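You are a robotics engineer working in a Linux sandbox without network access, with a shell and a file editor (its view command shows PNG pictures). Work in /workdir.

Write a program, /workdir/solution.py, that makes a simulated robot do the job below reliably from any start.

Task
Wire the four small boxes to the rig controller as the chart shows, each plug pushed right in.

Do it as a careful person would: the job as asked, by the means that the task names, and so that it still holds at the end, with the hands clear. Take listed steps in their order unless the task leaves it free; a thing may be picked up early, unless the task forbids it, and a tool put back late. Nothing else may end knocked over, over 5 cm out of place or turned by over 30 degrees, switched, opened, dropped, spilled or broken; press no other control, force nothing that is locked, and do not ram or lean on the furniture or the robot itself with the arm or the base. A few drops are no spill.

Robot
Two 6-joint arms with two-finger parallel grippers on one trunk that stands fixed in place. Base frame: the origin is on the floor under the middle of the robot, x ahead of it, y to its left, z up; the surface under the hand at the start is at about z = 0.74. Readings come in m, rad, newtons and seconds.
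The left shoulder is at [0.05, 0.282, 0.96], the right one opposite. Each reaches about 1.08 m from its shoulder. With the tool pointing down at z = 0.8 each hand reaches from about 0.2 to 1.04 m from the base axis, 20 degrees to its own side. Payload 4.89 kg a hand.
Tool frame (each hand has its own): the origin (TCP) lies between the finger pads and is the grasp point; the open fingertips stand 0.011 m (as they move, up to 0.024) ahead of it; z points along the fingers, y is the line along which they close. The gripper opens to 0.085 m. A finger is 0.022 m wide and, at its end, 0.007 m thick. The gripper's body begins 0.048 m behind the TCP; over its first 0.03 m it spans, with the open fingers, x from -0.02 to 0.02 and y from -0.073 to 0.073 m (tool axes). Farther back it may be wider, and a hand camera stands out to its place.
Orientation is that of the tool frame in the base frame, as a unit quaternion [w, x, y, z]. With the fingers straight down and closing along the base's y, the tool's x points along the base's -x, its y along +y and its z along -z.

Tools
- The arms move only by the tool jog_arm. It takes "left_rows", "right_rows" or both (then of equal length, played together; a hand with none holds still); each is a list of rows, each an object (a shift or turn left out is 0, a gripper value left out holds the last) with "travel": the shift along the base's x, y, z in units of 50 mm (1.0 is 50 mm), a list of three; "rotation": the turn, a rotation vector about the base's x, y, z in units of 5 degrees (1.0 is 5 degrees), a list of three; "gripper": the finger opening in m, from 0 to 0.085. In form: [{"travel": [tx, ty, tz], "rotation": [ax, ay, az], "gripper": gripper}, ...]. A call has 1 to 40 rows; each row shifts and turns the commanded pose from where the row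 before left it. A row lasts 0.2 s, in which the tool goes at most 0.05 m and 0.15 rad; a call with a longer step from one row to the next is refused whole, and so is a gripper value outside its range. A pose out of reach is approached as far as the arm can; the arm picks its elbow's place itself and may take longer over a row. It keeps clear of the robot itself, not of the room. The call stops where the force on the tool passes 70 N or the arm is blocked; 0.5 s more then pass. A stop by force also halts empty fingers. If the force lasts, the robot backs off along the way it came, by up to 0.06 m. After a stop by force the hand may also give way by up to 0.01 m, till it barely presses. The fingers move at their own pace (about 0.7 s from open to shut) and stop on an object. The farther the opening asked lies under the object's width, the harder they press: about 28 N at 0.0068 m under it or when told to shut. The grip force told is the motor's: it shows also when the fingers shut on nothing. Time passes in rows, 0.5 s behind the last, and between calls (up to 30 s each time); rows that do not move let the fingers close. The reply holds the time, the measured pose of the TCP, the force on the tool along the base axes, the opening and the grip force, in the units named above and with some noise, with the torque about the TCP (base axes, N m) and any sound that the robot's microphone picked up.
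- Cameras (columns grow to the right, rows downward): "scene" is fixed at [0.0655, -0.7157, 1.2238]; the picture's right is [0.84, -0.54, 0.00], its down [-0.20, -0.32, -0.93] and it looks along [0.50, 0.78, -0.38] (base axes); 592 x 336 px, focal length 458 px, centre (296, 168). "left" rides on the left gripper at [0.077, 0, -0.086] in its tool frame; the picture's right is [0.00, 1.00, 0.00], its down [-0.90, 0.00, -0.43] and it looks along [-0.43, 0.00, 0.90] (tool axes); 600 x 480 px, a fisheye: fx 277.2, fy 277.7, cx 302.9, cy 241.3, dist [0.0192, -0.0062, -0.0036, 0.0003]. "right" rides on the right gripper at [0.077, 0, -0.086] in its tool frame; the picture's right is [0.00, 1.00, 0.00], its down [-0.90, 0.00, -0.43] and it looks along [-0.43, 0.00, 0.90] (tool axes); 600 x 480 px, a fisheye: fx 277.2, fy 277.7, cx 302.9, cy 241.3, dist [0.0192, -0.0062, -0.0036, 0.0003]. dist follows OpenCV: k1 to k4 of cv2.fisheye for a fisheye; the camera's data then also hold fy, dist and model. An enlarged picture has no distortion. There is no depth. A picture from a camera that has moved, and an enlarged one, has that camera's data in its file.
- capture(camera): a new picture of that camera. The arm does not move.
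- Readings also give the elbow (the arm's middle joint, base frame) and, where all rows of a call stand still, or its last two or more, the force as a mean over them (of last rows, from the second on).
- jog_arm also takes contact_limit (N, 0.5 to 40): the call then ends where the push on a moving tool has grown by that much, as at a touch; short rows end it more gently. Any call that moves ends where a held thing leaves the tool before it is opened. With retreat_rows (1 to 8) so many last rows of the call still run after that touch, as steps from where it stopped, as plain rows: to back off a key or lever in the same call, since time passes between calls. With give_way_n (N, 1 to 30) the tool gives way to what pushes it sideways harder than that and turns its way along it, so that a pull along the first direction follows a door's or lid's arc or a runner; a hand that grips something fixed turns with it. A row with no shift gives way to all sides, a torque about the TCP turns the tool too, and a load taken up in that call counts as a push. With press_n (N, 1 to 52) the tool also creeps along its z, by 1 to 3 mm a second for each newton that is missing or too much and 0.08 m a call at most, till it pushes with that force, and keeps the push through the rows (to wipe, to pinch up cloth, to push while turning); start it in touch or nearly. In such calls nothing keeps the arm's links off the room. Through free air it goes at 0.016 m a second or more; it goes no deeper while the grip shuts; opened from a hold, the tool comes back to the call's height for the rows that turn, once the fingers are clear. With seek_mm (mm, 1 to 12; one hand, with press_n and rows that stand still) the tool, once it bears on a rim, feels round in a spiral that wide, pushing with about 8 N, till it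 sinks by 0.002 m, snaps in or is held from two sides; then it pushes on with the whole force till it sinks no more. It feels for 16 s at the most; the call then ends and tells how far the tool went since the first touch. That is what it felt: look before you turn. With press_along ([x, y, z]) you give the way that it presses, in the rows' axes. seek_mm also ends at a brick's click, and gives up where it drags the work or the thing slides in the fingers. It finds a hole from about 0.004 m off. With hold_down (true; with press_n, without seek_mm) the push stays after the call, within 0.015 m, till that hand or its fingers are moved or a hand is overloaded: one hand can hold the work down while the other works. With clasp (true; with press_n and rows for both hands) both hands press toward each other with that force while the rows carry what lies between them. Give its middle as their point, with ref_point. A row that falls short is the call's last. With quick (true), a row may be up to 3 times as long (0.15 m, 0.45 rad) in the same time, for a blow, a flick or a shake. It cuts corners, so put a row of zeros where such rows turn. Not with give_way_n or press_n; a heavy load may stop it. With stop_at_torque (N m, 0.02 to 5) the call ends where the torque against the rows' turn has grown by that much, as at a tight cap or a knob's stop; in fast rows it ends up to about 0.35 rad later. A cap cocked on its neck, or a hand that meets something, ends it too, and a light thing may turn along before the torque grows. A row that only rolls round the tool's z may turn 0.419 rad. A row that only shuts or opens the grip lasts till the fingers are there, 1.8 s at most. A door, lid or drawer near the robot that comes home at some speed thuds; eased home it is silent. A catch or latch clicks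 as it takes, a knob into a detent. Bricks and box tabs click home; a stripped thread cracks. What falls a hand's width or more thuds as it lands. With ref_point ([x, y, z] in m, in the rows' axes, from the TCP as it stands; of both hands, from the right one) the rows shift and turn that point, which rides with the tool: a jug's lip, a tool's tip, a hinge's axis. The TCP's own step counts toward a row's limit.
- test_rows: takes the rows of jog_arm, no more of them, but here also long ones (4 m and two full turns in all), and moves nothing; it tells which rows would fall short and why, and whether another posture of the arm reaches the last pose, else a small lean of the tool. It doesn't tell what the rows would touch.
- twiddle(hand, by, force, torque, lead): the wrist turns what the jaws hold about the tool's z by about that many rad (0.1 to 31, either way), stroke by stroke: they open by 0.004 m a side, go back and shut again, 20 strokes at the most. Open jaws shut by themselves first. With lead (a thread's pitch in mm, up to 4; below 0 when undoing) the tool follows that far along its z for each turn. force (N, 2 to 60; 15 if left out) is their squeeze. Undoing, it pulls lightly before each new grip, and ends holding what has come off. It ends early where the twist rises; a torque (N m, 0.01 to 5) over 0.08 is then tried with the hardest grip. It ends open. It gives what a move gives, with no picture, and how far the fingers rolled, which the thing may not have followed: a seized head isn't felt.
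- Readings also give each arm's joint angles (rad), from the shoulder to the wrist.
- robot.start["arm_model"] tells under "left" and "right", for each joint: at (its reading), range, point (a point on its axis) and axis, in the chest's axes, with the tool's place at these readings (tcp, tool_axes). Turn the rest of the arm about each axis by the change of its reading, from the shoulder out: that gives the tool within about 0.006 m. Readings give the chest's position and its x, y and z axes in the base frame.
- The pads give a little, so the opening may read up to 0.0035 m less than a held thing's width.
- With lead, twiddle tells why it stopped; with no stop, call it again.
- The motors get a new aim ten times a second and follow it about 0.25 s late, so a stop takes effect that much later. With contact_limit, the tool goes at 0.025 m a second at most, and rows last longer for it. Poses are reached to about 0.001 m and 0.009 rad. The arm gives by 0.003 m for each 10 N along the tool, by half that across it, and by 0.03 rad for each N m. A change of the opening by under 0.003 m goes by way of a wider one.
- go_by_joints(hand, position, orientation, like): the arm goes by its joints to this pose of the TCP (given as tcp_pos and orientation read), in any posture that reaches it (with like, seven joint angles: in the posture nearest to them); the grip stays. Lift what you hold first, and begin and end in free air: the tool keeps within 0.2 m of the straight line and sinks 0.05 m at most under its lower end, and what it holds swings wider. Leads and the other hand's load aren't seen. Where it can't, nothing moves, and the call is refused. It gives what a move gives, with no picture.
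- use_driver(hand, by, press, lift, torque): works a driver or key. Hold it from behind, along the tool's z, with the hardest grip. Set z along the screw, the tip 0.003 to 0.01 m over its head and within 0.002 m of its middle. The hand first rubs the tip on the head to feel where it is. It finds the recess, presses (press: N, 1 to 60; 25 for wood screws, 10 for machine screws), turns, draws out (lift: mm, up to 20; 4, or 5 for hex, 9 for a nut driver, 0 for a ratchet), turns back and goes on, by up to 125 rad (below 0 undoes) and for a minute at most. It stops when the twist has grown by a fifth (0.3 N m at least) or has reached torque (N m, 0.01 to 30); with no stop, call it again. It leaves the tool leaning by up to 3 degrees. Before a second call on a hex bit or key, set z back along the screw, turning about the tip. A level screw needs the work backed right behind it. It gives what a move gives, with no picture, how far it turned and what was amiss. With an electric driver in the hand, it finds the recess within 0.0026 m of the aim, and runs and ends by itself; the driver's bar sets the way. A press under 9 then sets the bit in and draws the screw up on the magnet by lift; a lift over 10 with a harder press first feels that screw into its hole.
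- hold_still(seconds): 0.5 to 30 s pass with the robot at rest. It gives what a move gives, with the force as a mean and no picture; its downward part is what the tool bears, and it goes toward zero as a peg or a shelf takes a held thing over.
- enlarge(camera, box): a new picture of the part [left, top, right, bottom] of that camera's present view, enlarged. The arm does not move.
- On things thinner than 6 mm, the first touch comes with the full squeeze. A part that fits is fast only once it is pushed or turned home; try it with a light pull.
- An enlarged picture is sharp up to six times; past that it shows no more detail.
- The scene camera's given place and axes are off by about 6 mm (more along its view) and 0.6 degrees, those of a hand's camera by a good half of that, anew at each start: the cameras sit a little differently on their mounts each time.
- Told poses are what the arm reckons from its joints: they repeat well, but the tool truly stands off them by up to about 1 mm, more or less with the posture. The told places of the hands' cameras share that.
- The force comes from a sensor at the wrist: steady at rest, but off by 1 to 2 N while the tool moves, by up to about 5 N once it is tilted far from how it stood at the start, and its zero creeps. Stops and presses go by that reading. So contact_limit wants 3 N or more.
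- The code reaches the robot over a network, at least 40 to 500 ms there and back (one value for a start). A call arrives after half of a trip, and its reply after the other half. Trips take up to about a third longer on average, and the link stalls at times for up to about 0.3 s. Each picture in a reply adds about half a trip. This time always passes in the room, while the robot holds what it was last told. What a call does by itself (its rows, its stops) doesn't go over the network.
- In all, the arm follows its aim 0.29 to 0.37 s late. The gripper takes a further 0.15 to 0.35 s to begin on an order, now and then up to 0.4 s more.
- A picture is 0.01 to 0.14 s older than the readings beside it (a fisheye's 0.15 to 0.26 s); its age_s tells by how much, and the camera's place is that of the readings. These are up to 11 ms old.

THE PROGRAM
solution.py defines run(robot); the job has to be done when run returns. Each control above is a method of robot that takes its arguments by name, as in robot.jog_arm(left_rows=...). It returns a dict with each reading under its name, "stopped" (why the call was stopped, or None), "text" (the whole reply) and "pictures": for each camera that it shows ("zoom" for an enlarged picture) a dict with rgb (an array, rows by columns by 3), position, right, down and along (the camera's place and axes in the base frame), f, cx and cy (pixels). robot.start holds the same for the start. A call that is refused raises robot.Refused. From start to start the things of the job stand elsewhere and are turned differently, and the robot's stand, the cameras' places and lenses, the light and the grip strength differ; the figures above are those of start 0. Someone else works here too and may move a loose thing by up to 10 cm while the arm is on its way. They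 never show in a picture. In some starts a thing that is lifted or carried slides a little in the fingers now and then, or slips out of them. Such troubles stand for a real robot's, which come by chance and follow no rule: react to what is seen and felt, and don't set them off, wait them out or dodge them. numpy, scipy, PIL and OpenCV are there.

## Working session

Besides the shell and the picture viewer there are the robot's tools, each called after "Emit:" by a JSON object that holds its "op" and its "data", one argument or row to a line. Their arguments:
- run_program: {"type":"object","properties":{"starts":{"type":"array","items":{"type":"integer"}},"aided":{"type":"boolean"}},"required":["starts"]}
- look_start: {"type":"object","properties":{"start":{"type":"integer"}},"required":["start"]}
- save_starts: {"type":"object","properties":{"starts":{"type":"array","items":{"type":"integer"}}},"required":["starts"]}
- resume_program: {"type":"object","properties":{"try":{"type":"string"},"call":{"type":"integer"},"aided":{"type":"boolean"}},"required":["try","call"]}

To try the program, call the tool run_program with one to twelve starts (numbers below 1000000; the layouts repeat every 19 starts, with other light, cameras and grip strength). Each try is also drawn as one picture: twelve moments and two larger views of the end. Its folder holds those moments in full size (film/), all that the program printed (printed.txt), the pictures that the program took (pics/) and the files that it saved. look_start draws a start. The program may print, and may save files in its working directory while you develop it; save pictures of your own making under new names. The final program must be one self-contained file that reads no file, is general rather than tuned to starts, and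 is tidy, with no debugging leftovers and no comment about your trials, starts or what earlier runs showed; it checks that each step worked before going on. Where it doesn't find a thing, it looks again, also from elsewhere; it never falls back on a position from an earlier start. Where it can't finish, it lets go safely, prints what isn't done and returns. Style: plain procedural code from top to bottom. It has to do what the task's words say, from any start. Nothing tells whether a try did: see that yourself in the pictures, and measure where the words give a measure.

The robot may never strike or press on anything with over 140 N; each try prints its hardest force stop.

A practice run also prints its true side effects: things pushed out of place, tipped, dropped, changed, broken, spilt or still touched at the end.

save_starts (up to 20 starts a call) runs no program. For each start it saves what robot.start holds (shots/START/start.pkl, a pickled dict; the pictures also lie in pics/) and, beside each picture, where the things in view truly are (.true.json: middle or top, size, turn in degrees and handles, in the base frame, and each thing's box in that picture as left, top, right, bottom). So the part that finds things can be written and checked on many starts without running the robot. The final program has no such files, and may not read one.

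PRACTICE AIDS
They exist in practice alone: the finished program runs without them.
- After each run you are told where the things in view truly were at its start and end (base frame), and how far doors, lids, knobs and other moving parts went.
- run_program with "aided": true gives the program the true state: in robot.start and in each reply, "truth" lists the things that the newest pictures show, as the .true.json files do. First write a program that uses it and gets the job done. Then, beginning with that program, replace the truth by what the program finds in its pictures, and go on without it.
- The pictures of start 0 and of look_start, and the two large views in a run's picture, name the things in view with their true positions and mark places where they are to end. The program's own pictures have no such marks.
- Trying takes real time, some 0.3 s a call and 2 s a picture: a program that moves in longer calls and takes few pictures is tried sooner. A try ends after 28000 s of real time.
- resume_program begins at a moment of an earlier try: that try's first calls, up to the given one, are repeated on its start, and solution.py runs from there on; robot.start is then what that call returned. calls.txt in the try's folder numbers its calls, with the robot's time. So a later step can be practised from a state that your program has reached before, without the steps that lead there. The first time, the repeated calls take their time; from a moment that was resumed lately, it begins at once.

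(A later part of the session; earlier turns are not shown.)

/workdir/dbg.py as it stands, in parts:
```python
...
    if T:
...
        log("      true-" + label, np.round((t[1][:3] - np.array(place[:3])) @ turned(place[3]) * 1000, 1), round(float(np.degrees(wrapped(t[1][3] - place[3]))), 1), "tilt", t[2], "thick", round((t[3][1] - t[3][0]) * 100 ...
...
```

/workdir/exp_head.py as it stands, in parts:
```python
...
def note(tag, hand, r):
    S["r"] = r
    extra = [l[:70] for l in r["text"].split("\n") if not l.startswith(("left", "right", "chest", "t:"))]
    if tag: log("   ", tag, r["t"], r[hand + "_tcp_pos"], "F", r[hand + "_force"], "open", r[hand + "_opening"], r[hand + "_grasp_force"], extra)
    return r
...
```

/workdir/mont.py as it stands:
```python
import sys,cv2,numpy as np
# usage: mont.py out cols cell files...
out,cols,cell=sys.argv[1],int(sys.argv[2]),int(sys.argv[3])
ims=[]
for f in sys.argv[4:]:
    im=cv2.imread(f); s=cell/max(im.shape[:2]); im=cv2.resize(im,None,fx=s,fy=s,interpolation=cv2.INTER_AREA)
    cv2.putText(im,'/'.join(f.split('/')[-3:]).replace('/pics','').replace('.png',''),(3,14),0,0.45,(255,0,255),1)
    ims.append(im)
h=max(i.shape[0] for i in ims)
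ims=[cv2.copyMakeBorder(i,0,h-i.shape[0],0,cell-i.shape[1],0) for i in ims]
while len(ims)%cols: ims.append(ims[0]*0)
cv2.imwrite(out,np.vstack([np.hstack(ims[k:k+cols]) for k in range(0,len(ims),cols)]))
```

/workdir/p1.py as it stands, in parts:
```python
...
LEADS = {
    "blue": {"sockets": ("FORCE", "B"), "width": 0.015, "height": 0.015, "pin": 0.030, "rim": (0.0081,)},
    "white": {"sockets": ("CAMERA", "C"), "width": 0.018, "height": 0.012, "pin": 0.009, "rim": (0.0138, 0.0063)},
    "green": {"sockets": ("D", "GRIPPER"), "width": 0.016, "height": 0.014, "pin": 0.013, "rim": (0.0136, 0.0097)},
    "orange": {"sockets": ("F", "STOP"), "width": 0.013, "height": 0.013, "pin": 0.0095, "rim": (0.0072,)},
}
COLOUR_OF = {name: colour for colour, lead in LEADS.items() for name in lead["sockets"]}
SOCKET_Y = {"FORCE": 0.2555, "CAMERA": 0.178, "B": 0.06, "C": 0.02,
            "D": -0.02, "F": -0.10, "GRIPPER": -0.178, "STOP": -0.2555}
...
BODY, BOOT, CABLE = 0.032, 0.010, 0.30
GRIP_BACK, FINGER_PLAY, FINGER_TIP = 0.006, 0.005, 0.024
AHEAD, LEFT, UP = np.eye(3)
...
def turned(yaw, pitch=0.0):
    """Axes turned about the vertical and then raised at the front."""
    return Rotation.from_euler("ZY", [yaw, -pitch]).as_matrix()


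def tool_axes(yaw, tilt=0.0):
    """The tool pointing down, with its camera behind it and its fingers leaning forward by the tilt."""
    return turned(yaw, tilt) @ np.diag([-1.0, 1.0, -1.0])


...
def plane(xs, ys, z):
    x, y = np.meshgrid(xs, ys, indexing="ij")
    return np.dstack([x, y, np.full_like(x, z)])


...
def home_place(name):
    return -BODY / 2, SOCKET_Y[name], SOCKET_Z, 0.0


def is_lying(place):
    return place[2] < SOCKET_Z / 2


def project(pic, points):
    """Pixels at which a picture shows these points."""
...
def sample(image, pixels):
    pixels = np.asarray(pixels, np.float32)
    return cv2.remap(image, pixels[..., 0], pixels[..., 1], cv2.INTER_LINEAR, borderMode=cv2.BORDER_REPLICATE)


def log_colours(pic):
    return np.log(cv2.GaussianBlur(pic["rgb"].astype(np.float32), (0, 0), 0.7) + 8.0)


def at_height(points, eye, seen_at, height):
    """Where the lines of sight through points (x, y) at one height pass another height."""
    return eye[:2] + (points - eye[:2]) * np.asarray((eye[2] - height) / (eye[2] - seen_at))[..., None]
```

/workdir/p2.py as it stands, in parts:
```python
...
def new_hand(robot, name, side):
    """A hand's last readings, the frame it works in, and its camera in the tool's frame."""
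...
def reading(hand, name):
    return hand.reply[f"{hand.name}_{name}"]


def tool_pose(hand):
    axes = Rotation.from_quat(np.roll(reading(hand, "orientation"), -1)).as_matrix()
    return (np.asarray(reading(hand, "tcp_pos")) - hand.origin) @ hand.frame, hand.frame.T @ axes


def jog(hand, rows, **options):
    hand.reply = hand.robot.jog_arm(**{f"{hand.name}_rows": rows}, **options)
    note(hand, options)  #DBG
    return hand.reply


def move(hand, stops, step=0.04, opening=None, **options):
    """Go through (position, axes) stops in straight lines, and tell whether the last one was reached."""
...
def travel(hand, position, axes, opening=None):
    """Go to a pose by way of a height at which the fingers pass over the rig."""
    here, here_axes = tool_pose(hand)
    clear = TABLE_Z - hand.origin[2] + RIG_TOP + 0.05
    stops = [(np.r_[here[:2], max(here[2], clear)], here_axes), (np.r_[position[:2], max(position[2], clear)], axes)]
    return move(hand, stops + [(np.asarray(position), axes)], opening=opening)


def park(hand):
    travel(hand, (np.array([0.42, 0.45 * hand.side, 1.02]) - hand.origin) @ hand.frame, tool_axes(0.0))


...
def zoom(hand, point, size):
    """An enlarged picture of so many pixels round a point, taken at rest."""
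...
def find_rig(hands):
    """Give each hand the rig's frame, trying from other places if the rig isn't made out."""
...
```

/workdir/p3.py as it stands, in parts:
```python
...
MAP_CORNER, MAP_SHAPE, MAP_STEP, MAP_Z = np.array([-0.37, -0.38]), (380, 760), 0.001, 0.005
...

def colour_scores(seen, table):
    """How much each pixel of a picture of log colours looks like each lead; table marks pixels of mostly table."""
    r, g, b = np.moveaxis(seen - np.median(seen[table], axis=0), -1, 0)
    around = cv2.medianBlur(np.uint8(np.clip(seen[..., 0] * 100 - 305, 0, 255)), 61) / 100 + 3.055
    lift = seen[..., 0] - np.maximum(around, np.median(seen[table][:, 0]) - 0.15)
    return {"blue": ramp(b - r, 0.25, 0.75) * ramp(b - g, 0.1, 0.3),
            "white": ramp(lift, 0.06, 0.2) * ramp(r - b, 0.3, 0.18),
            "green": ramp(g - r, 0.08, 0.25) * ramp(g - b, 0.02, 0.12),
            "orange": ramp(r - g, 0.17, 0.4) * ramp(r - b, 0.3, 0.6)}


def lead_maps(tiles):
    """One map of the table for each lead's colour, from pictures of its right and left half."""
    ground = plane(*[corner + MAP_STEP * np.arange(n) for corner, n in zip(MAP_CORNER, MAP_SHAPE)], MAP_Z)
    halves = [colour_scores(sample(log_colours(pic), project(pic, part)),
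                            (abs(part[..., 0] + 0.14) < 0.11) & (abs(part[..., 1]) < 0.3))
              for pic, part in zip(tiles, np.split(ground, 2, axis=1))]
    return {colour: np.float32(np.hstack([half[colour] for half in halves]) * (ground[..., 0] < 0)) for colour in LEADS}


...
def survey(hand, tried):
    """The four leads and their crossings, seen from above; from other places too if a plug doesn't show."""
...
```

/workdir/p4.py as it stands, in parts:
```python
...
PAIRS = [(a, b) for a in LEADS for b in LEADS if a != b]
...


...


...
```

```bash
def grip_position(place, tilt, lift):
    """Where the TCP holds a plug, with the fingertips that far above the plug's underside."""
    axes = tool_axes(place[3], tilt)
    height = FINGER_TIP * np.cos(tilt) + 0.011 * np.sin(tilt) + lift - 0.007
    return np.array(place[:3]) - GRIP_BACK * turned(place[3])[:, 0] - axes[:, 2] * height / np.cos(tilt)


@lru_cache(maxsize=None)
def clear_tilt(place):
    """The least tilt at which the gripper on a plug keeps off the rig; None if there is none."""
    for tilt in np.radians([6, 12, 18, 24, 30]):
        corners = grip_position(place, tilt, 0.0) + GRIPPER_FRONT @ tool_axes(place[3], tilt).T
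        if abs(place[3]) < 2.4 and corners[corners[:, 2] < RIG_TOP, 0].max() < -0.004:
            return tilt
    return None


@lru_cache(maxsize=None)
def foreseen(colour, ends):
    """A lead whose cable bends smoothly between its plugs."""
    t = np.linspace(0, 1, CABLE_POINTS)[:, None]
    (first, last), (out, back) = [boot_of(end) for end in ends], [heading(end[3]) for end in ends]
    straight, bow = first + (last - first) * t * t * (3 - 2 * t), 3 * t * (1 - t) * ((1 - t) * out + t * back)
    reaches = np.linspace(0.02, 0.3, 8)
    lengths = np.linalg.norm(np.diff(straight - reaches[:, None, None] * bow, axis=1), axis=-1).sum(axis=1)
    return lead_through(colour, ends, resampled(straight - np.interp(CABLE, lengths, reaches) * bow, CABLE_POINTS), False)


@lru_cache(maxsize=None)
def moved(lead, end, place):
    """The lead once one end is taken to a place: a loose other end swings round, and is dragged if far off."""
    other = lead.ends[1 - end]
    if is_lying(other):
        away = np.subtract(other[:2], place[:2])
        away *= min(1.0, 0.21 / np.linalg.norm(away))
        pull = away + 0.2 * heading(place[3])
        other = (*(place[:2] + away), other[2], other[3] + 0.7 * wrapped(np.arctan2(pull[1], pull[0]) - other[3]))
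    return foreseen(lead.colour, (other, place) if end else (place, other))


@lru_cache(maxsize=None)
def room_beside(colour, place, lead):
    """How near a lead's raised parts, and its flat lying parts, come to a plug and the open fingers round it."""
    x, y, z, half = lead.line.T
    cos, sin = heading(place[3])
    along, across = (x - place[0]) * cos + (y - place[1]) * sin, abs((y - place[1]) * cos - (x - place[0]) * sin)
    width, pin = LEADS[colour]["width"], LEADS[colour]["pin"]
    span = width / 2 + FINGER_PLAY + 0.007 + 0.4 * np.maximum(z - place[2] - 0.02, 0.0)
    gaps = np.minimum(np.maximum(abs(along + GRIP_BACK) - 0.012, across - span),
                      np.maximum(abs(along - pin / 2) - (BODY + pin) / 2, across - width / 2)) - half
    flat = (z < 0.0035) & lead.seen
    return gaps[~flat & (z > place[2] - 0.015)].min(initial=1.0), gaps[flat & is_lying(place)].min(initial=1.0)


@lru_cache(maxsize=None)
def winding(a, b):
    return sum(side for _, _, side in crossings(np.vstack([a.line[:-1:3], a.line[-1]]), np.vstack([b.line[:-1:3], b.line[-1]])))


def after_move(leads, under, step):
    """The leads and crossings after a move, and the trouble it risks, counted in extra moves."""
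    index, end, place = step
    lead, colour = leads[index], leads[index].colour
    start, new = lead.ends[end], moved(lead, end, place)
    trouble = 3.0 * (clear_tilt(start) is None) + 0.3 * (abs(start[3]) > 1.2)
    under = dict(under)
    for other in leads:
        if other is lead:
            continue
        margin = 0.012 if lead.seen and other.seen else 0.024
        for spot in (start, place):
            raised, flat = room_beside(colour, spot, other)
            trouble += 3.0 * min(max(1 - raised / margin, 0.0), 1.2) ** 2 + 0.3 * (flat < 0.003)
        beneath = under[colour, other.colour]
        total = winding(new, other) if index < leads.index(other) else winding(other, new)
        under[other.colour, colour] = total - beneath
        trouble += 0.1 * (beneath != 0 and any(map(is_lying, other.ends)))
        if beneath and total != beneath:
            trouble += 0.5 if any(map(is_lying, new.ends + other.ends)) else 8.0
    return leads[:index] + (new,) + leads[index + 1:], under, trouble


def plugging_moves(leads):
    return [(index, end, home_place(LEADS[lead.colour]["sockets"][end]))
            for index, lead in enumerate(leads) for end in (0, 1) if is_lying(lead.ends[end])]


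def laying_moves(leads, index, end):
    """Moves that lay a plug down on its own side of the lead's other plug, within easy reach of the cable."""
    lead = leads[index]
    x, y = lead.ends[1 - end][:2]
    return [(index, end, (x + ahead, y + aside * (1 - 2 * end), LEADS[lead.colour]["height"] / 2, 0.0))
            for ahead, aside in product(np.arange(-0.15, 0.16, 0.03), np.arange(0.045, 0.19, 0.02))
            if -0.18 < x + ahead < -0.07 and abs(y + aside * (1 - 2 * end)) < 0.28 and np.hypot(ahead, aside) < 0.19]


def best_move(leads, under, choices, setbacks):
    """Of the choices, the move after which the rest is plugged in with the least trouble."""
    queue, known, serial = [], set(), count()
    for step in choices:
        index, end, place = step
        *state, trouble = after_move(leads, {pair: under[pair] for pair in PAIRS}, step)
        extra = is_lying(place) * (1.0 if is_lying(leads[index].ends[end]) else 2.5)
        heappush(queue, (3 * trouble + extra + 0.4 * setbacks[index, end], -next(serial), step, *state))
    while queue:
        cost, _, first, leads, under = heappop(queue)
        key = (leads, *under.values())
        if key not in known:
            known.add(key)
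            if not plugging_moves(leads):
                log("   plan", len(known), "cost", cost)  #DBG
                return first
            for step in plugging_moves(leads):
                *state, trouble = after_move(leads, under, step)
                heappush(queue, (cost + trouble, -next(serial), first, *state))
    return None
E
cat > dbg.py <<'E'


import pickle, time
LOG = open("log.txt", "w")
DATA = {"zooms": [], "surveys": 0}
def log(*a, quiet=False):
    if not quiet:
        print(*[np.round(np.asarray(x, float), 4).tolist() if isinstance(x, (np.ndarray, float, np.floating, tuple)) else x for x in a], file=LOG, flush=True)
def note(hand, options):
    r = hand.reply
    extra = [l[:110] for l in r["text"].split("\n") if not l.startswith(("left", "right", "chest", "t:"))]
    if extra or "press_n" in options:
        log("      jog", r["t"], tool_pose(hand)[0], "F", reading(hand, "force"), reading(hand, "opening"), extra)
def true_plugs(hand, reply):
    out = []
    for x in reply.get("truth", []):
        if "plug" in x["name"]:
            c = x["name"].split()[0]; yaw = np.radians(x["yaw"] + 90)
            p = (np.array(x["centre"]) + np.r_[heading(yaw), 0] * (0.005 - LEADS[c]["pin"] / 2) - hand.origin) @ hand.frame
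            out.append((c, np.r_[p, wrapped(yaw)], x["tilt"], x["foot_top_z"]))
    return out
def keep(hand, reply):
    import sys
    pic = placed(hand, reply["pictures"]["zoom"])
    who = sys._getframe(2).f_code.co_name
    DATA["zooms"].append(dict({k: v for k, v in pic.items() if k != "rgb"}, truth=true_plugs(hand, reply), who=who, hand=hand.name, tcp=tool_pose(hand)[0], t=hand.reply["t"]))
    pickle.dump(DATA, open("data.pkl", "wb"))
def tag(**k):
    DATA["zooms"][-1].update(k); pickle.dump(DATA, open("data.pkl", "wb"))
def err(label, colour, place):
    T = [t for t in DATA["zooms"][-1]["truth"] if t[0] == colour]
    if T:
        t = min(T, key=lambda t: np.linalg.norm(t[1][:3] - np.array(place[:3])))
        log("      true-" + label, np.round((t[1][:3] - np.array(place[:3])) @ turned(place[3]) * 1000, 1), round(float(np.degrees(wrapped(t[1][3] - place[3]))), 1), "tilt", t[2], "thick", round((t[3][1] - t[3][0]) * 1000))
def draw(hand, tiles, maps, leads):
    ground = plane(*[corner + MAP_STEP * np.arange(n) for corner, n in zip(MAP_CORNER, MAP_SHAPE)], MAP_Z)
    im = np.hstack([sample(t["rgb"], project(t, g)) for t, g in zip(tiles, np.split(ground, 2, axis=1))])[..., ::-1].copy()
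    sc = np.clip(sum(maps[c][..., None] * np.array(k) for c, k in zip(LEADS, [(200, 60, 0), (150, 150, 150), (0, 150, 0), (0, 90, 200)])), 0, 255).astype(np.uint8)
    for lead in leads:
        if lead:
            flat = at_height(lead.line[:, :2], tiles[0]["position"], lead.line[:, 2], MAP_Z)
            cv2.polylines(sc, [np.int32((flat - MAP_CORNER)[:, ::-1] / MAP_STEP)], False, (0, 255, 255), 1)
    cv2.imwrite("s%02d.jpg" % DATA["surveys"], np.vstack([im[::-1, ::-1], sc[::-1, ::-1]]))
    log("survey", DATA["surveys"], hand.reply["t"], " ".join("?" if l is None else l.colour[0] + str([("in" if not is_lying(e) else (round(e[0] * 1000), round(e[1] * 1000), round(np.degrees(e[3])))) for e in l.ends]).replace(" ", "") + "L%d" % (1000 * np.linalg.norm(np.diff(l.line[PLUG_POINTS:-PLUG_POINTS, :3], axis=0), axis=1).sum()) for l in leads))
    DATA["surveys"] += 1
E
cat > build.py <<'E'
import sys
final = "final" in sys.argv
parts = ["p1.py"] + ([] if final else ["dbg.py"]) + ["p2.py", "p3.py", "p4.py", "p5.py"] + [a for a in sys.argv[1:] if a.endswith(".py")]
text = "".join(open(p).read() for p in parts)
if final:
    text = "".join(l for l in text.splitlines(True) if not l.rstrip().endswith("#DBG"))
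open("solution.py", "w").write(text)
compile(text, "solution.py", "exec")
print(len(text.splitlines()), "lines")
E
cat > t_plan.py <<'E'
import os,pickle,time,sys
src=''.join(open(p).read() for p in ('p1.py','dbg.py','p2.py','p3.py','p4.py'))
ALL=pickle.load(open('all.pkl','rb'))
os.chdir('v'); exec(src); LOG=sys.stdout
def torig(pic,rig):
    M=turned(rig[3]); o=rig[:3]-[0,0,0.04]
    return dict(pic,position=(pic['position']-o)@M,axes=M.T@np.array([pic['right'],pic['down'],pic['along']]).T)
for s,E in ALL.items():
  for h in ('left','right'):
    t=time.time()
    rig=E[h]['rig']; tiles=[torig(p,rig) for p in E[h]['top']][::-1]
    maps=lead_maps(tiles); eye=tiles[0]['position']
    leads=tuple(read_lead(maps,eye,c,set()) for c in LEADS)
    draw(SimpleNamespace(reply={'t':f'start {s} ({s%19})'}),tiles,maps,leads)
    if None in leads or h=='right': continue
    under=read_crossings(maps,eye,leads); t1=time.time(); out=''
    ol=log; log=lambda *a,**k: costs.append(round(float(a[-1]),1)); costs=[]
    for n in range(14):
        if not plugging_moves(leads): break
        ch=plugging_moves(leads)+[m for i in range(4) for e in (0,1) for m in laying_moves(leads,i,e)]
        st=best_move(leads,under,ch,Counter())
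        leads,under,tr=after_move(leads,{p:under[p] for p in PAIRS},st)
        out+=f" {leads[st[0]].colour[0]}{st[1]}"+(f"@{st[2][0]:.2f},{st[2][1]:.2f}" if is_lying(st[2]) else '')+(f"({tr:.1f})" if tr>0.05 else '')
    log=ol
    print('   ==>',out,costs,round(t1-t,1),round(time.time()-t1,1))
E
python t_plan.py 2>&1 | cut -c1-200
```

```text
      match white [-0.0655, 0.1205] 0.6931
      match white [-0.1095, 0.0465] 0.6709
survey 0 start 10 (10) b[(-108,297,15),(-88,215,10)]L310 w[(-66,120,-25),(-110,46,-30)]L312 g[(-100,-21,15),(-80,-103,10)]L302 o[(-66,-199,25),(-30,-275,25)]L304
   ==>  g1@-0.16,-0.07 g0 o0 o1 g1 w0 b0 w1@-0.17,0.13 w1@-0.17,0.13 w1@-0.17,0.13 w1@-0.17,0.13 w1@-0.17,0.13 w1@-0.17,0.13 w1@-0.17,0.13 [2.8, 1.8, 1.8, 1.8, 1.8, 2.0, 2.6, 3.6, 3.6, 3.6, 3.6, 3.6, 
survey 1 start 10 (10) b[(-108,295,15),(-90,213,10)]L307 w[(-66,118,-30),(-110,46,-30)]L313 g[(-100,-21,15),(-80,-103,15)]L305 o[(-68,-201,25),(-30,-275,25)]L304
survey 2 start 11 (11) b[(-60,245,-15),(-86,164,-20)]L307 w[(-106,98,-15),(-130,18,-15)]L314 g[(-106,-37,-15),(-128,-119,-15)]L306 o[(-169,-187,35),(-120,-255,35)]L308
   ==>  b1@-0.18,0.20 g0 g1 w0 o1 o0 w1@-0.14,0.03 b1 b0 w1@-0.14,0.03 w1@-0.14,0.03 w1@-0.14,0.03 w1@-0.14,0.03 w1@-0.14,0.03 [2.7, 1.7, 1.7, 1.7, 1.7, 1.7, 2.7, 1.7, 1.7, 2.7, 2.7, 2.7, 2.7, 2.7] 2.
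survey 3 start 11 (11) b[(-62,245,-15),(-90,166,-15)]L310 w[(-112,100,-15),(-132,18,-15)]L315 g[(-110,-37,-15),(-132,-119,-20)]L306 o[(-173,-187,35),(-124,-255,35)]L308
survey 4 start 19 (0) b[(-137,229,40),(-88,162,40)]L308 w[(-120,100,5),(-118,14,0)]L315 g[(-36,8,-5),(-42,-75,-5)]L306 o[(-50,-169,-35),(-98,-239,-35)]L308
   cross white 38 over blue 53 -1 [0.0, 0.7882]
   cross white 18 over blue 75 1 [0.0, 1.0]
   ==>  g1@-0.16,-0.04 o0 g0 g1 b1 o1 w0(0.8) b0 w1@-0.14,0.03(0.4) w1@-0.14,0.03 w1@-0.14,0.03 w1@-0.14,0.03 w1@-0.14,0.03 w1@-0.14,0.03 [3.9, 2.9, 2.9, 2.9, 2.9, 2.9, 4.6, 2.2, 3.8, 2.7, 2.7, 2.7, 2
survey 5 start 19 (0) b[(-137,227,40),(-86,162,40)]L306 w[(-118,98,0),(-118,14,0)]L313 g[(-34,6,-5),(-40,-77,-5)]L307 o[(-48,-171,-35),(-94,-241,-35)]L313
survey 6 start 20 (1) b[(-128,235,-25),(-167,160,-30)]L306 w[(-80,104,-35),(-128,34,-35)]L311 g[(-82,-23,25),(-48,-101,25)]L306 o[(-100,-165,-10),(-112,-249,-10)]L309
   cross blue 90 over white 43 -1 [1.0, 0.0]
   cross green 58 over orange 31 -1 [0.8303, 0.0]
   cross orange 20 over green 71 1 [0.0, 1.0]
   ==>  b0@-0.17,0.20 o0@-0.14,-0.12(0.4) g1@-0.14,-0.07 o0 o1 g1 g0 w0@-0.16,0.08 b1 b0 w1@-0.16,0.03 w1@-0.16,0.03 w1@-0.16,0.03 w1@-0.16,0.03 [8.3, 6.2, 3.3, 2.3, 2.3, 2.3, 2.3, 2.9, 1.9, 1.9, 3.0,
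survey 7 start 20 (1) b[(-128,235,-25),(-167,160,-30)]L304 w[(-80,104,-35),(-128,34,-35)]L309 g[(-84,-25,25),(-46,-101,25)]L305 o[(-100,-165,-10),(-112,-249,-10)]L309
survey 8 start 23 (4) b[(-149,243,-25),(-185,168,-25)]L304 w[(-112,92,30),(-70,18,30)]L312 g[(-62,-43,10),(-44,-125,10)]L305 o[(-54,-207,5),(-46,-291,0)]L309
   ==>  o0@-0.08,-0.25 w0@-0.16,0.06 w1 o1 b0 g1 o0 b1@-0.08,0.09 b1@-0.08,0.09 b1@-0.08,0.09 b1@-0.08,0.09 b1@-0.08,0.09 b1@-0.08,0.09 b1@-0.08,0.09 [4.2, 2.7, 1.7, 1.7, 1.7, 1.7, 1.8, 2.8, 2.8, 2.8,
survey 9 start 23 (4) b[(-147,241,-25),(-183,166,-25)]L306 w[(-112,90,30),(-72,16,30)]L309 g[(-62,-43,10),(-44,-125,10)]L305 o[(-52,-207,5),(-46,-293,0)]L311
survey 10 start 24 (5) b[(-128,265,35),(-80,196,35)]L309 w[(-66,16,5),(-60,-69,0)]L313 g[(-96,-27,0),(-94,-113,0)]L305 o[(-124,-161,10),(-108,-243,10)]L306
   cross green 40 over white 51 -1 [0.0, 1.0]
   ==>  g1@-0.16,-0.07(0.6) b1 b0 o1 o0@-0.17,-0.21 o0@-0.17,-0.21 o0@-0.17,-0.21 o0@-0.17,-0.21 o0@-0.17,-0.21 o0@-0.17,-0.21 o0@-0.17,-0.21 o0@-0.17,-0.21 o0@-0.17,-0.21 o0@-0.17,-0.21 [6.3, 3.5, 3.
survey 11 start 24 (5) b[(-128,265,35),(-82,196,35)]L308 w[(-66,16,5),(-60,-69,0)]L315 g[(-98,-27,0),(-94,-113,0)]L304 o[(-124,-161,10),(-108,-243,10)]L308
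survey 12 start 28 (9) b[(-141,273,35),(-94,203,35)]L307 w[(-40,148,-15),(-64,68,-15)]L312 g[(-108,-7,-30),(-147,-81,-30)]L302 o[(-86,-171,-30),(-126,-245,-30)]L307
   cross blue 65 over white 58 -1 [1.0, 0.0]
   cross blue 87 over white 32 1 [1.0, 0.0]
   ==>  g0 o0 o1 b0 w1@-0.16,0.04 b1 w0 g1(0.6) w1@-0.14,0.03 w1@-0.14,0.03 w1@-0.14,0.03 w1@-0.14,0.03 w1@-0.14,0.03 w1@-0.14,0.03 [2.3, 2.3, 2.3, 2.3, 3.3, 2.3, 2.3, 3.4, 2.7, 2.7, 2.7, 2.7, 2.7, 2.
survey 13 start 28 (9) b[(-141,273,35),(-96,201,35)]L306 w[(-42,148,-15),(-62,66,-15)]L315 g[(-108,-7,-30),(-149,-81,-30)]L302 o[(-88,-171,-30),(-124,-247,-30)]L309
survey 14 start 31 (12) b[(-187,174,5),(-177,90,5)]L305 w[(-68,156,-10),(-80,72,-10)]L311 g[(-82,-29,0),(-82,-115,0)]L307 o[(-136,-73,15),(-110,-153,15)]L309
   cross blue 87 over white 52 -1 [0.9847, 0.0]
   cross orange 33 over green 59 -1 [0.0, 1.0]
   ==>  w1@-0.16,0.03(0.1) g0@-0.17,-0.03(0.1) b0 w0(0.1) b1(0.2) w1@-0.14,0.03 w1@-0.14,0.03 w1@-0.14,0.03 w1@-0.14,0.03 w1@-0.14,0.03 w1@-0.14,0.03 w1@-0.14,0.03 w1@-0.14,0.03 w1@-0.14,0.03 [8.1, 4.
survey 15 start 31 (12) b[(-185,174,10),(-173,90,5)]L304 w[(-66,156,-10),(-78,72,-10)]L310 g[(-80,-31,0),(-80,-115,0)]L305 o[(-133,-73,15),(-108,-153,15)]L307
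survey 16 start 33 (14) b[(-153,259,-5),(-159,178,-5)]L305 w[(-120,92,20),(-96,10,15)]L308 g[(-92,-33,5),(-84,-117,5)]L307 o[(-72,-71,10),(-58,-155,10)]L309
   cross green 64 over orange 51 -1 [0.9172, 0.0]
   ==>  b1@-0.15,0.21 o1@-0.16,-0.18(0.1) w1 w0 b0 g1(0.6) b1@-0.08,0.09(0.3) b1@-0.17,0.21 b1@-0.17,0.21 b1@-0.17,0.21 b1@-0.17,0.21 b1@-0.17,0.21 b1@-0.17,0.21 b1@-0.17,0.21 [6.7, 4.7, 3.4, 3.4, 3.7
survey 17 start 33 (14) b[(-151,259,-5),(-157,176,-5)]L306 w[(-118,90,15),(-94,10,15)]L309 g[(-92,-33,5),(-84,-119,5)]L305 o[(-74,-73,10),(-58,-155,10)]L305
survey 18 start 34 (15) b[(-120,166,0),(-120,80,0)]L311 w[(-58,202,-10),(-76,118,-15)]L309 g[(-56,-25,-10),(-70,-107,-10)]L305 o[(-155,-87,-15),(-175,-169,-15)]L306
   cross blue 33 over white 58 1 [1.0, 0.0]
   cross orange 23 over green 60 -1 [0.0, 1.0]
   ==>  g0@-0.16,-0.04(0.1) b0@-0.15,0.27 w0 b1 o1 g1(0.1) o0(0.3) g0 w1@-0.14,0.13 w1@-0.14,0.13 w1@-0.14,0.13 w1@-0.14,0.13 w1@-0.14,0.13 w1@-0.14,0.13 [4.4, 3.1, 2.1, 2.1, 2.1, 2.3, 2.5, 1.7, 2.7, 
survey 19 start 34 (15) b[(-122,164,-5),(-122,78,0)]L310 w[(-58,200,-10),(-78,118,-15)]L309 g[(-58,-25,-10),(-70,-109,-10)]L306 o[(-157,-87,-15),(-177,-169,-15)]L306
survey 20 start 35 (16) b[(-193,152,5),(-185,68,5)]L302 w[(-68,136,-10),(-84,54,-10)]L311 g[(-56,-111,5),(-46,-195,5)]L305 o[(-187,-79,15),(-165,-159,15)]L305
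   cross blue 86 over white 56 -1 [0.9918, 0.0]
   cross orange 89 over green 53 1 [0.0, 1.0]
   ==>  w1@-0.16,0.01(0.1) o0@-0.11,-0.07 o1 b0 w0(0.1) b1(0.1) g0(0.2) o0(0.2) g1 w1@-0.14,0.03 w1@-0.14,0.03 w1@-0.14,0.03 w1@-0.14,0.03 w1@-0.14,0.03 [6.4, 3.3, 2.3, 2.3, 2.4, 2.3, 2.4, 2.3, 1.7, 2
survey 21 start 35 (16) b[(-191,150,5),(-183,66,5)]L300 w[(-66,136,-10),(-82,54,-10)]L310 g[(-52,-111,5),(-44,-195,5)]L308 o[(-185,-79,15),(-165,-161,15)]L303
survey 22 start 37 (18) b[(-58,281,0),(-60,195,-5)]L309 w[(-114,130,0),(-114,44,0)]L313 g[(-32,70,-25),(-74,-3,-30)]L302 o[(-88,-213,-15),(-106,-295,-15)]L308
   cross green 31 over white 106 -1 [0.35, 1.0]
   ==>  b1@-0.09,0.24 o0 g1 g0 w0 o1 b0 b1 b1@-0.08,0.11 b1 b1@-0.08,0.11 b1 b1@-0.08,0.11 b1 [2.7, 1.7, 1.7, 1.7, 1.7, 1.7, 1.7, 2.5, 4.3, 2.5, 4.3, 2.5, 4.3, 2.5] 2.8 5.2
survey 23 start 37 (18) b[(-58,281,0),(-60,195,-5)]L308 w[(-114,128,0),(-116,44,0)]L311 g[(-32,70,-25),(-74,-4,-30)]L301 o[(-88,-213,-15),(-106,-295,-15)]L308
```

```bash
cd /workdir && python - <<'E'
s=open('p4.py').read()
s=s.replace("""        margin = 0.012 if lead.seen and other.seen else 0.024
        for spot in (start, place):
            raised, flat = room_beside(colour, spot, other)
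""","""        for spot, seen in ((start, lead.seen and other.seen), (place, other.seen)):
            margin = 0.008 if not is_lying(spot) else 0.012 if seen else 0.022
            raised, flat = room_beside(colour, spot, other)
""")
open('p4.py','w').write(s)
E
python t_plan.py 2>&1 | grep "==>" | cut -c1-200; python mont.py v/a.png 3 500 v/s00.jpg v/s06.jpg v/s14.jpg v/s18.jpg v/s20.jpg v/s22.jpg
```

```text
   ==>  g1@-0.16,-0.07 g0 w1 b1 o0 o1 g1 w0(0.1) b0 [1.1, 0.1, 0.1, 0.1, 0.1, 0.1, 0.1, 0.3, 0.0] 2.4 2.9
   ==>  b1@-0.18,0.20 o1 g0 g1 o0 w1 w0 b1 b0 [1.0, 0.0, 0.0, 0.0, 0.0, 0.0, 0.0, 0.0, 0.0] 2.9 2.4
   ==>  g1@-0.16,-0.04 g0 b1 o0 g1 o1 w1(0.3) b1@-0.17,0.18 w0 b1(0.7) b0 [2.0, 1.0, 1.0, 1.0, 1.0, 1.0, 2.1, 3.2, 0.7, 2.0, 0.0] 2.9 2.5
   ==>  b0@-0.17,0.20 o0@-0.14,-0.12(0.4) g1@-0.14,-0.07 o0 o1 g1 g0 w1 b1 w0(0.5) b0 [6.5, 4.2, 1.5, 0.5, 0.5, 0.5, 0.5, 0.5, 0.5, 1.4, 0.0] 2.9 7.5
   ==>  o0@-0.17,-0.25 w0@-0.16,0.06 o1 g1 w1 g0 o0 b1 b0 w0 [2.4, 1.0, 0.0, 0.0, 0.0, 0.0, 0.0, 0.0, 0.0, 0.0] 2.9 5.1
   ==>  g1@-0.16,-0.07(0.6) b0 b1 o1 o0@-0.17,-0.21 o0@-0.17,-0.21 o0@-0.17,-0.21 o0@-0.17,-0.21 o0@-0.17,-0.21 o0@-0.17,-0.21 o0@-0.17,-0.21 o0@-0.17,-0.21 o0@-0.17,-0.21 o0@-0.17,-0.21 [4.2, 1.4, 1.
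   ==>  o1 o0 g0 b0 w1 b1 w0 g1(0.4) [0.4, 0.4, 0.4, 0.4, 0.4, 0.4, 0.4, 1.3] 2.3 0.5
   ==>  w1@-0.16,0.03(0.1) g0@-0.17,-0.03(0.1) b0 w0(0.1) b1(0.1) w1 g0@-0.17,-0.03(0.2) g0@-0.17,-0.03(0.2) g0@-0.17,-0.03(0.2) g0@-0.17,-0.03(0.2) g0@-0.17,-0.03(0.2) g0@-0.17,-0.03(0.2) g0@-0.17,-0
   ==>  b1@-0.15,0.21 o1@-0.16,-0.18(0.1) w1 w0 b1 b0 g1(0.5) g0(0.8) o0 o1 [4.9, 2.6, 1.3, 1.3, 1.3, 1.3, 2.3, 2.3, 0.1, 0.0] 2.8 5.7
   ==>  g0@-0.16,-0.04(0.1) b0 o1 w0 b1(0.1) g1(0.1) o0(0.2) g0 w1(0.7) [2.3, 1.0, 1.0, 1.1, 1.1, 1.2, 1.2, 0.7, 2.1] 3.2 2.4
   ==>  w1@-0.16,0.01(0.1) o0@-0.11,-0.07 o1 b0 g0(0.1) w0(0.1) b1 w1 o0(0.1) g1 [4.4, 1.3, 0.3, 0.3, 0.5, 0.5, 0.2, 0.1, 0.4, 0.0] 2.7 3.8
   ==>  o0 g1 g0 w1 b1 o1 b0@-0.14,0.21 w0(0.2) b0 [1.0, 1.0, 1.0, 1.0, 1.0, 1.0, 1.3, 0.7, 0.1] 2.7 0.4
```

View /workdir/v/a.png

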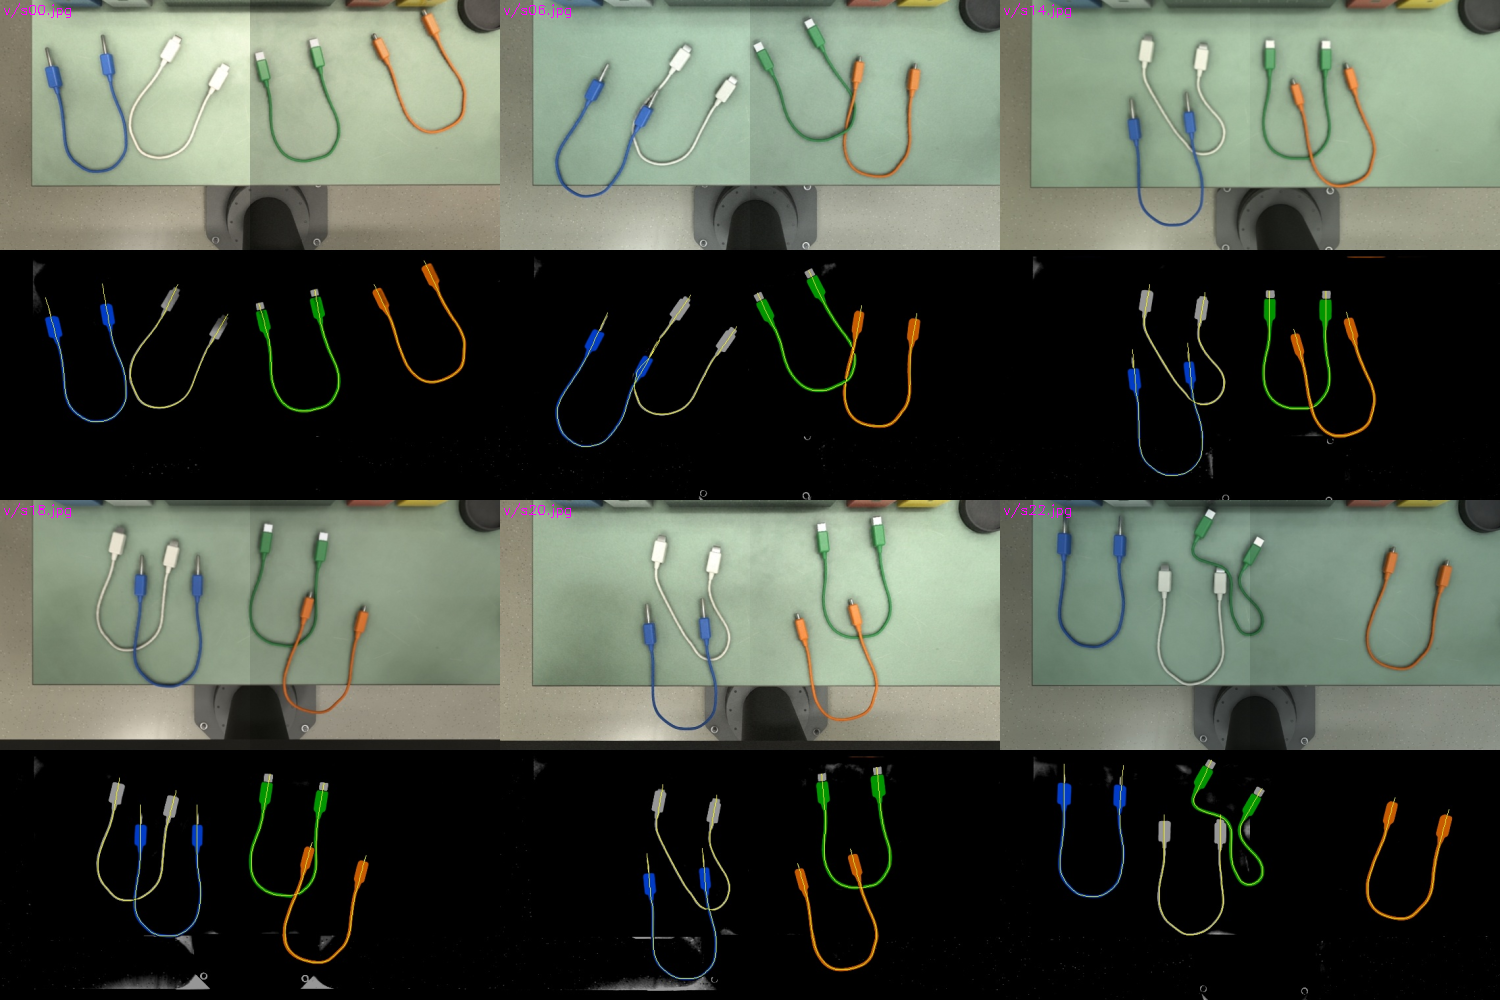

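```bash
cd /workdir && python - <<'E'
s=open('p4.py').read()
s=s.replace('''    axes = tool_axes(place[3], tilt)
    height = FINGER_TIP * np.cos(tilt) + 0.011 * np.sin(tilt) + lift - 0.007
    return np.array(place[:3]) - GRIP_BACK * turned(place[3])[:, 0] - axes[:, 2] * height / np.cos(tilt)
''','''    height = FINGER_TIP * np.cos(tilt) + 0.011 * np.sin(tilt) + lift - min(place[2], 0.0075)
    return place[:3] - GRIP_BACK * turned(place[3])[:, 0] - tool_axes(place[3], tilt)[:, 2] * height / np.cos(tilt)
''')
s=s.replace('''            trouble += 3.0 * min(max(1 - raised / margin, 0.0), 1.2) ** 2 + 0.3 * (flat < 0.003)
''','''            trouble += 3.0 * min(max(1 - raised / margin, 0.0), 1.2) ** 2 + 0.3 * (flat < 0.003)
            trouble += 8.0 * (seen and raised < 0.003)
''')
s=s[:s.index('def laying_moves')]+'''def laying_moves(leads, index, end, history):
    """Moves that lay a plug down at a fresh spot, on its own side of the other plug and within easy reach of it."""
    lead = leads[index]
    used = np.array([lead.ends[end]] + [step[2] for step in history if step[:2] == (index, end)])
    moves = []
    for ahead, aside in product(np.arange(-0.15, 0.16, 0.03), np.arange(0.045, 0.19, 0.02)):
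        x, y = np.add(lead.ends[1 - end][:2], (ahead, -aside if end else aside))
        fresh = np.hypot(used[:, 0] - x, used[:, 1] - y).min() > 0.02
        if fresh and -0.18 < x < -0.07 and abs(y) < 0.28 and np.hypot(ahead, aside) < 0.19:
            moves.append((index, end, (x, y, LEADS[lead.colour]["height"] / 2, 0.0)))
    return moves


def best_move(leads, under, choices, history):
    """Of the choices, the move after which the rest is plugged in with the least trouble."""
    queue, known, serial = [], set(), count()
    repeats = Counter(step[:2] for step in history)
    for step in choices:
        index, end, place = step
        *state, trouble = after_move(leads, {pair: under[pair] for pair in PAIRS}, step)
        if is_lying(place):
            trouble += 1.0 if is_lying(leads[index].ends[end]) else 2.5
        heappush(queue, (1.05 * trouble + 0.1 * repeats[index, end], -next(serial), step, *state))
    while queue:
        cost, _, first, leads, under = heappop(queue)
        key = (leads, *under.values())
        if key not in known:
            known.add(key)
            if not plugging_moves(leads):
                log("   plan", len(known), "cost", cost)  #DBG
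                return first
            for step in plugging_moves(leads):
                *state, trouble = after_move(leads, under, step)
                heappush(queue, (cost + trouble, -next(serial), first, *state))
    return None
'''
open('p4.py','w').write(s)
s=open('p3.py').read()
s=s.replace('def colour_scores(seen, table):','def colour_scores(seen, step, table):').replace('0, 255)), 61) / 100','0, 255)), int(0.06 / step) | 1) / 100')
s=s.replace('''    """How much each pixel of a picture of log colours looks like each lead; table marks pixels of mostly table."""''','''    """How much each cell of a map of log colours looks like each lead; table marks cells that are mostly table."""''')
s=s.replace('project(pic, part)),\n','project(pic, part)), MAP_STEP,\n')
open('p3.py','w').write(s)
s=open('t_plan.py').read()
s=s.replace("costs=[]","costs=[]; hist=[]").replace("laying_moves(leads,i,e)","laying_moves(leads,i,e,hist)").replace("ch,Counter())","ch,hist); hist.append(st)")
open('t_plan.py','w').write(s)
E
cat > p5.py <<'E'


# ---------------------------------------------------------------- handling a plug

def fit_plug(pic, colour, place, turns):
    """The place near this one at which a plug's outline best matches a close picture, how well it matches,
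    and whether another lead shows where the fingers would come down."""
    lead, step, axes = LEADS[colour], 0.0005, turned(place[3])
    pic = dict(pic, position=(pic["position"] - place[:3]) @ axes, axes=axes.T @ pic["axes"])
    ground = plane(*[np.arange(-100, 101) * step] * 2, 0.0)
    scores = colour_scores(sample(log_colours(pic), project(pic, ground)), step, ground[..., 0] < 0.01)
    ways = np.array([way for way in product((-1, 0, 1), repeat=3) if any(way)])
    corners = ways[ways.all(axis=1)] * (np.array([BODY, lead["width"], lead["height"]]) / 2 - 0.003)
    surface = (corners[:, None] + 0.003 * ways / np.linalg.norm(ways, axis=1)[:, None]).reshape(-1, 3)
    disc = cv2.getStructuringElement(cv2.MORPH_ELLIPSE, (11, 11))
    matches = []
    for turn in turns:
        points = surface @ turned(turn).T
        flat = at_height(points[:, :2], pic["position"], points[:, 2], 0.0) / step + 60
        body = np.zeros((121, 121), np.float32)
        cv2.fillConvexPoly(body, cv2.convexHull(np.int32(flat[:, ::-1] * 16)), 1.0, shift=4)
        inside, outside = body - cv2.erode(body, disc), cv2.dilate(body, disc) - body
        model = inside / inside.sum() - outside / outside.sum()
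        matches.append(cv2.matchTemplate(np.float32(scores[colour]), model, cv2.TM_CCORR))
    best, row, col = np.unravel_index(np.argmax(matches), np.shape(matches))
    shift = ground[row + 60, col + 60]
    along, across, _ = np.moveaxis((ground - shift) @ turned(turns[best]), -1, 0)
    fingers = (abs(along + GRIP_BACK + 0.003) < 0.014) & (abs(across) < lead["width"] / 2 + FINGER_PLAY + 0.008)
    cluttered = max(scores[other][fingers].mean() for other in LEADS if other != colour) > 0.01
    return (*(place[:3] + axes @ shift), place[3] + turns[best]), matches[best][row, col], cluttered


def is_holding(hand, colour):
    return abs(reading(hand, "opening") - LEADS[colour]["width"]) < 0.0035


def let_go(hand, colour):
    """Open a little and draw the fingers straight back."""
    jog(hand, [{"gripper": LEADS[colour]["width"] + 0.008}])
    here, axes = tool_pose(hand)
    move(hand, [(here - 0.06 * axes[:, 2], axes)], step=0.015)


def take(hand, colour, place):
    """Grip a plug. Gives its middle in the tool's frame and the tool's tilt, or None with the hand empty."""
    width, tilt = LEADS[colour]["width"], clear_tilt(place) or np.radians(30)
    if not travel(hand, grip_position(place, tilt, 0.06), tool_axes(place[3], tilt), width + 2 * FINGER_PLAY):
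        return None
    pic = zoom(hand, place[:3], 170)
    found, match, cluttered = fit_plug(pic, colour, place, np.radians(np.arange(-16, 17)))
    tag(colour=colour, place=place, found=found); log("   hover", colour, found, "match", match, "clutter", cluttered, "tilt", np.degrees(tilt)); err("hover", colour, found)  #DBG
    if match < 0.45 or np.linalg.norm(np.subtract(found, place)[:2]) > 0.012:
        return None
    goal, axes = grip_position(found, tilt, 0.005 if cluttered else 0.001), tool_axes(found[3], tilt)
    move(hand, [(goal - 0.055 * axes[:, 2], axes)])
    if not move(hand, [(goal, axes)], step=0.005, contact_limit=5):
        here = tool_pose(hand)[0]
        if np.linalg.norm(here - goal) > 0.005:
            move(hand, [(here - 0.06 * axes[:, 2], axes)], step=0.015)
            return None
        move(hand, [(here + 0.001 * UP, axes)])
    zoom(hand, found[:3], 170); tag(colour=colour, stage="bottom", found=found)  #DBG
    jog(hand, [{"gripper": 0.0}])
    log("      shut", tool_pose(hand)[0], reading(hand, "opening"), reading(hand, "grasp_force"), reading(hand, "force"))  #DBG
    if abs(reading(hand, "opening") - width) > 0.0012:
        let_go(hand, colour)
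        return None
    here, axes = tool_pose(hand)
    return (found[:3] - here) @ axes * [1, 0, 1], tilt


def carry(hand, grip, place):
    """Lift the plug over the other leads and bring it down at a place; stop if it is lost or its cable pulls."""
    middle, tilt = grip
    here, axes = tool_pose(hand)
    next_axes = tool_axes(place[3], tilt)
    goal = place[:3] - next_axes @ middle
    height = max(0.066 - (axes @ middle)[2], here[2])
    stops = [(here + axes[:, 2] * (height - here[2]) / axes[2, 2], axes), (np.r_[goal[:2], height], next_axes)]
    return move(hand, stops + [(goal, next_axes)], step=0.02, contact_limit=6)


def draw_out(hand, colour):
    """Pull the held plug straight back until its pin is clear of the rig."""
    here, axes = tool_pose(hand)
    clear = min(here[0], -BODY - LEADS[colour]["pin"] - 0.005)
    move(hand, [(np.r_[clear, here[1:]], axes)], step=0.005, contact_limit=40)


def push_in(hand, colour, name, grip):
    """Feel the held plug into its socket and press it till it snaps home."""
    middle, tilt = grip
    axes, ahead = tool_axes(0.0, tilt), hand.frame[:, 0].tolist()
    home = home_place(name)[:3] - axes @ middle
    zoom(hand, tool_pose(hand)[0] + axes @ middle + 0.01 * AHEAD, 170); tag(colour=colour, stage="pre", name=name, grip=grip); err("held", colour, (*(tool_pose(hand)[0] + axes @ middle), 0.0))  #DBG
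    move(hand, [(home - (LEADS[colour]["pin"] + 0.003) * AHEAD, axes)], step=0.005, contact_limit=5)
    snapped = "snap" in jog(hand, [{}] * 3, press_n=20, seek_mm=5, press_along=ahead)["text"]
    log("      short", (home - tool_pose(hand)[0]) * 1000)  #DBG
    if not snapped and home[0] - tool_pose(hand)[0][0] < LEADS[colour]["pin"] - 0.004:
        snapped = "snap" in jog(hand, [{}] * 15, press_n=35, press_along=ahead)["text"]
        log("      short", (home - tool_pose(hand)[0]) * 1000)  #DBG
    return snapped or abs(home[0] - tool_pose(hand)[0][0]) < 0.003


def seen_gap(hand, name):
    """How far the plug in a socket stands off the rig, seen from straight above; None if no plug shows."""
    travel(hand, [0.06, SOCKET_Y[name], 0.165], tool_axes(0.0))
    place = home_place(name)
    pic = zoom(hand, place[:3], 140)
    found, match, _ = fit_plug(pic, COLOUR_OF[name], place, [0.0])
    tag(colour=COLOUR_OF[name], place=place, found=found); log("   gap", name, np.subtract(place, found)[:2] * 1000, "match", match); err("home", COLOUR_OF[name], place)  #DBG
    return place[0] - found[0] if match > 0.45 and abs(found[1] - place[1]) < 0.004 else None


def make_move(hand, leads, under, step, history):
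    """Take a plug to its socket or to a spot on the table. One that won't go in is laid down for a fresh grip."""
    index, end, place = step
    colour, start = leads[index].colour, leads[index].ends[end]
    grip = take(hand, colour, start)
    if grip is None:
        return
    if not is_lying(start):
        draw_out(hand, colour)
    if not is_lying(place):
        name = LEADS[colour]["sockets"][end]
        if carry(hand, grip, (place[0] - LEADS[colour]["pin"] - 0.012, *place[1:])):
            if push_in(hand, colour, name, grip):
                let_go(hand, colour)
                seen_gap(hand, name)
                return
            draw_out(hand, colour)
        other_step = best_move(leads, under, laying_moves(leads, index, end, history), history)
        place = other_step[2] if other_step else start
    if is_holding(hand, colour):
        carry(hand, grip, place)
    let_go(hand, colour)


# ---------------------------------------------------------------- the job

def wire(hands):
    """Move plugs until all eight are in."""
    hand, history = hands[1], []
    for _ in range(20):
        tried = {LEADS[list(LEADS)[index]]["sockets"][end] for index, end, place in history if not is_lying(place)}
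        leads, under = survey(hand, tried)
        if leads is None:
            print("Not done: a plug can't be found.")
            return
        choices = plugging_moves(leads)
        if not choices:
            for name in SOCKET_Y:
                seen_gap(hand, name)
            return
        for index, end in product(range(len(leads)), (0, 1)):
            choices += laying_moves(leads, index, end, history)
        step = best_move(leads, under, choices, history)
        log("MOVE", leads[step[0]].colour, step[1], step[2] if is_lying(step[2]) else "in")  #DBG
        if hand is not hands[step[0] // 2]:
            park(hand)
            hand = hands[step[0] // 2]
        history.append(step)
        make_move(hand, leads, under, step, history)
    print("Not done")


def run(robot):
    hands = [new_hand(robot, "left", 1), new_hand(robot, "right", -1)]
    if find_rig(hands):
        wire(hands)
    else:
        print("Not done: the rig wasn't found, so nothing is wired.")
    for hand in hands:
        park(hand)
E
python t_plan.py 2>&1 | grep "==>" | cut -c1-200; python build.py
```

```text
   ==>  g1@-0.16,-0.07 g0 w1 b1 o0 o1 w0(0.1) b0 g1 [1.2, 0.1, 0.1, 0.1, 0.1, 0.1, 0.1, 0.0, 0.1] 2.2 2.1
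   ==>  b1@-0.18,0.20 o1 g0 g1 o0 w1 w0 b0 b1 [1.1, 0.0, 0.0, 0.0, 0.0, 0.0, 0.0, 0.0, 0.1] 2.1 1.5
   ==>  g1@-0.16,-0.04 g0 b1 o0 o1 w0(0.7) b0 g1 w1(0.3) [2.0, 1.0, 1.0, 1.0, 1.0, 1.0, 0.3, 0.4, 0.3] 2.5 2.1
   ==>  o0@-0.14,-0.12(0.4) b0@-0.17,0.20 g1@-0.14,-0.07 g0 w1 b1 w0(0.5) b0 o0 o1 g1(0.1) [6.2, 3.1, 1.5, 0.5, 0.5, 0.5, 0.6, 0.2, 0.2, 0.1, 0.2] 2.5 6.1
   ==>  o0@-0.17,-0.25 w0@-0.16,0.06 o1 g1 w1 g0 b1 b0 o0 w0 [2.5, 1.1, 0.0, 0.0, 0.0, 0.0, 0.0, 0.0, 0.1, 0.1] 2.2 4.1
   ==>  g1@-0.16,-0.07(0.6) b0 b1 o1 w1(0.5) o0 w0(0.8) g0 g1 [3.0, 1.4, 1.4, 1.4, 1.4, 0.8, 0.9, 0.0, 0.1] 2.6 2.6
   ==>  o1 o0 g0 b0 w1 b1 w0 g1(0.4) [0.4, 0.4, 0.4, 0.4, 0.4, 0.4, 0.4, 0.5] 2.5 0.4
   ==>  w1@-0.16,0.03(0.1) g0@-0.17,-0.03(0.1) b0 w0(0.1) b1(0.1) o1(0.9) w1 g1(0.1) o0 g0 [6.0, 2.3, 1.2, 1.2, 1.1, 1.0, 0.2, 0.1, 0.0, 0.1] 2.4 5.1
   ==>  o1@-0.16,-0.18(0.1) b1@-0.15,0.21 w1 w0 g1(0.5) g0(0.8) o0 b1 b0 o1 [4.9, 2.4, 1.3, 1.3, 1.3, 0.8, 0.0, 0.1, 0.0, 0.1] 2.5 4.7
   ==>  g0@-0.16,-0.04(0.1) b0 o1 w0 b1(0.1) g1(0.1) o0(0.2) w1(0.7) g0 [2.2, 1.0, 1.0, 1.0, 1.0, 1.0, 0.9, 0.7, 0.1] 2.5 1.9
   ==>  w1@-0.16,0.01(0.1) o0@-0.11,-0.07 o1 b0 g0(0.1) w0(0.1) b1 w1 o0(0.1) g1 [4.2, 1.4, 0.3, 0.3, 0.3, 0.3, 0.2, 0.2, 0.2, 0.0] 2.2 3.7
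   ==>  o0 g1 g0 w1 b1 o1 w0(1.0) b0 [1.0, 1.0, 1.0, 1.0, 1.0, 1.0, 1.0, 0.0] 2.3 0.4
820 lines
```

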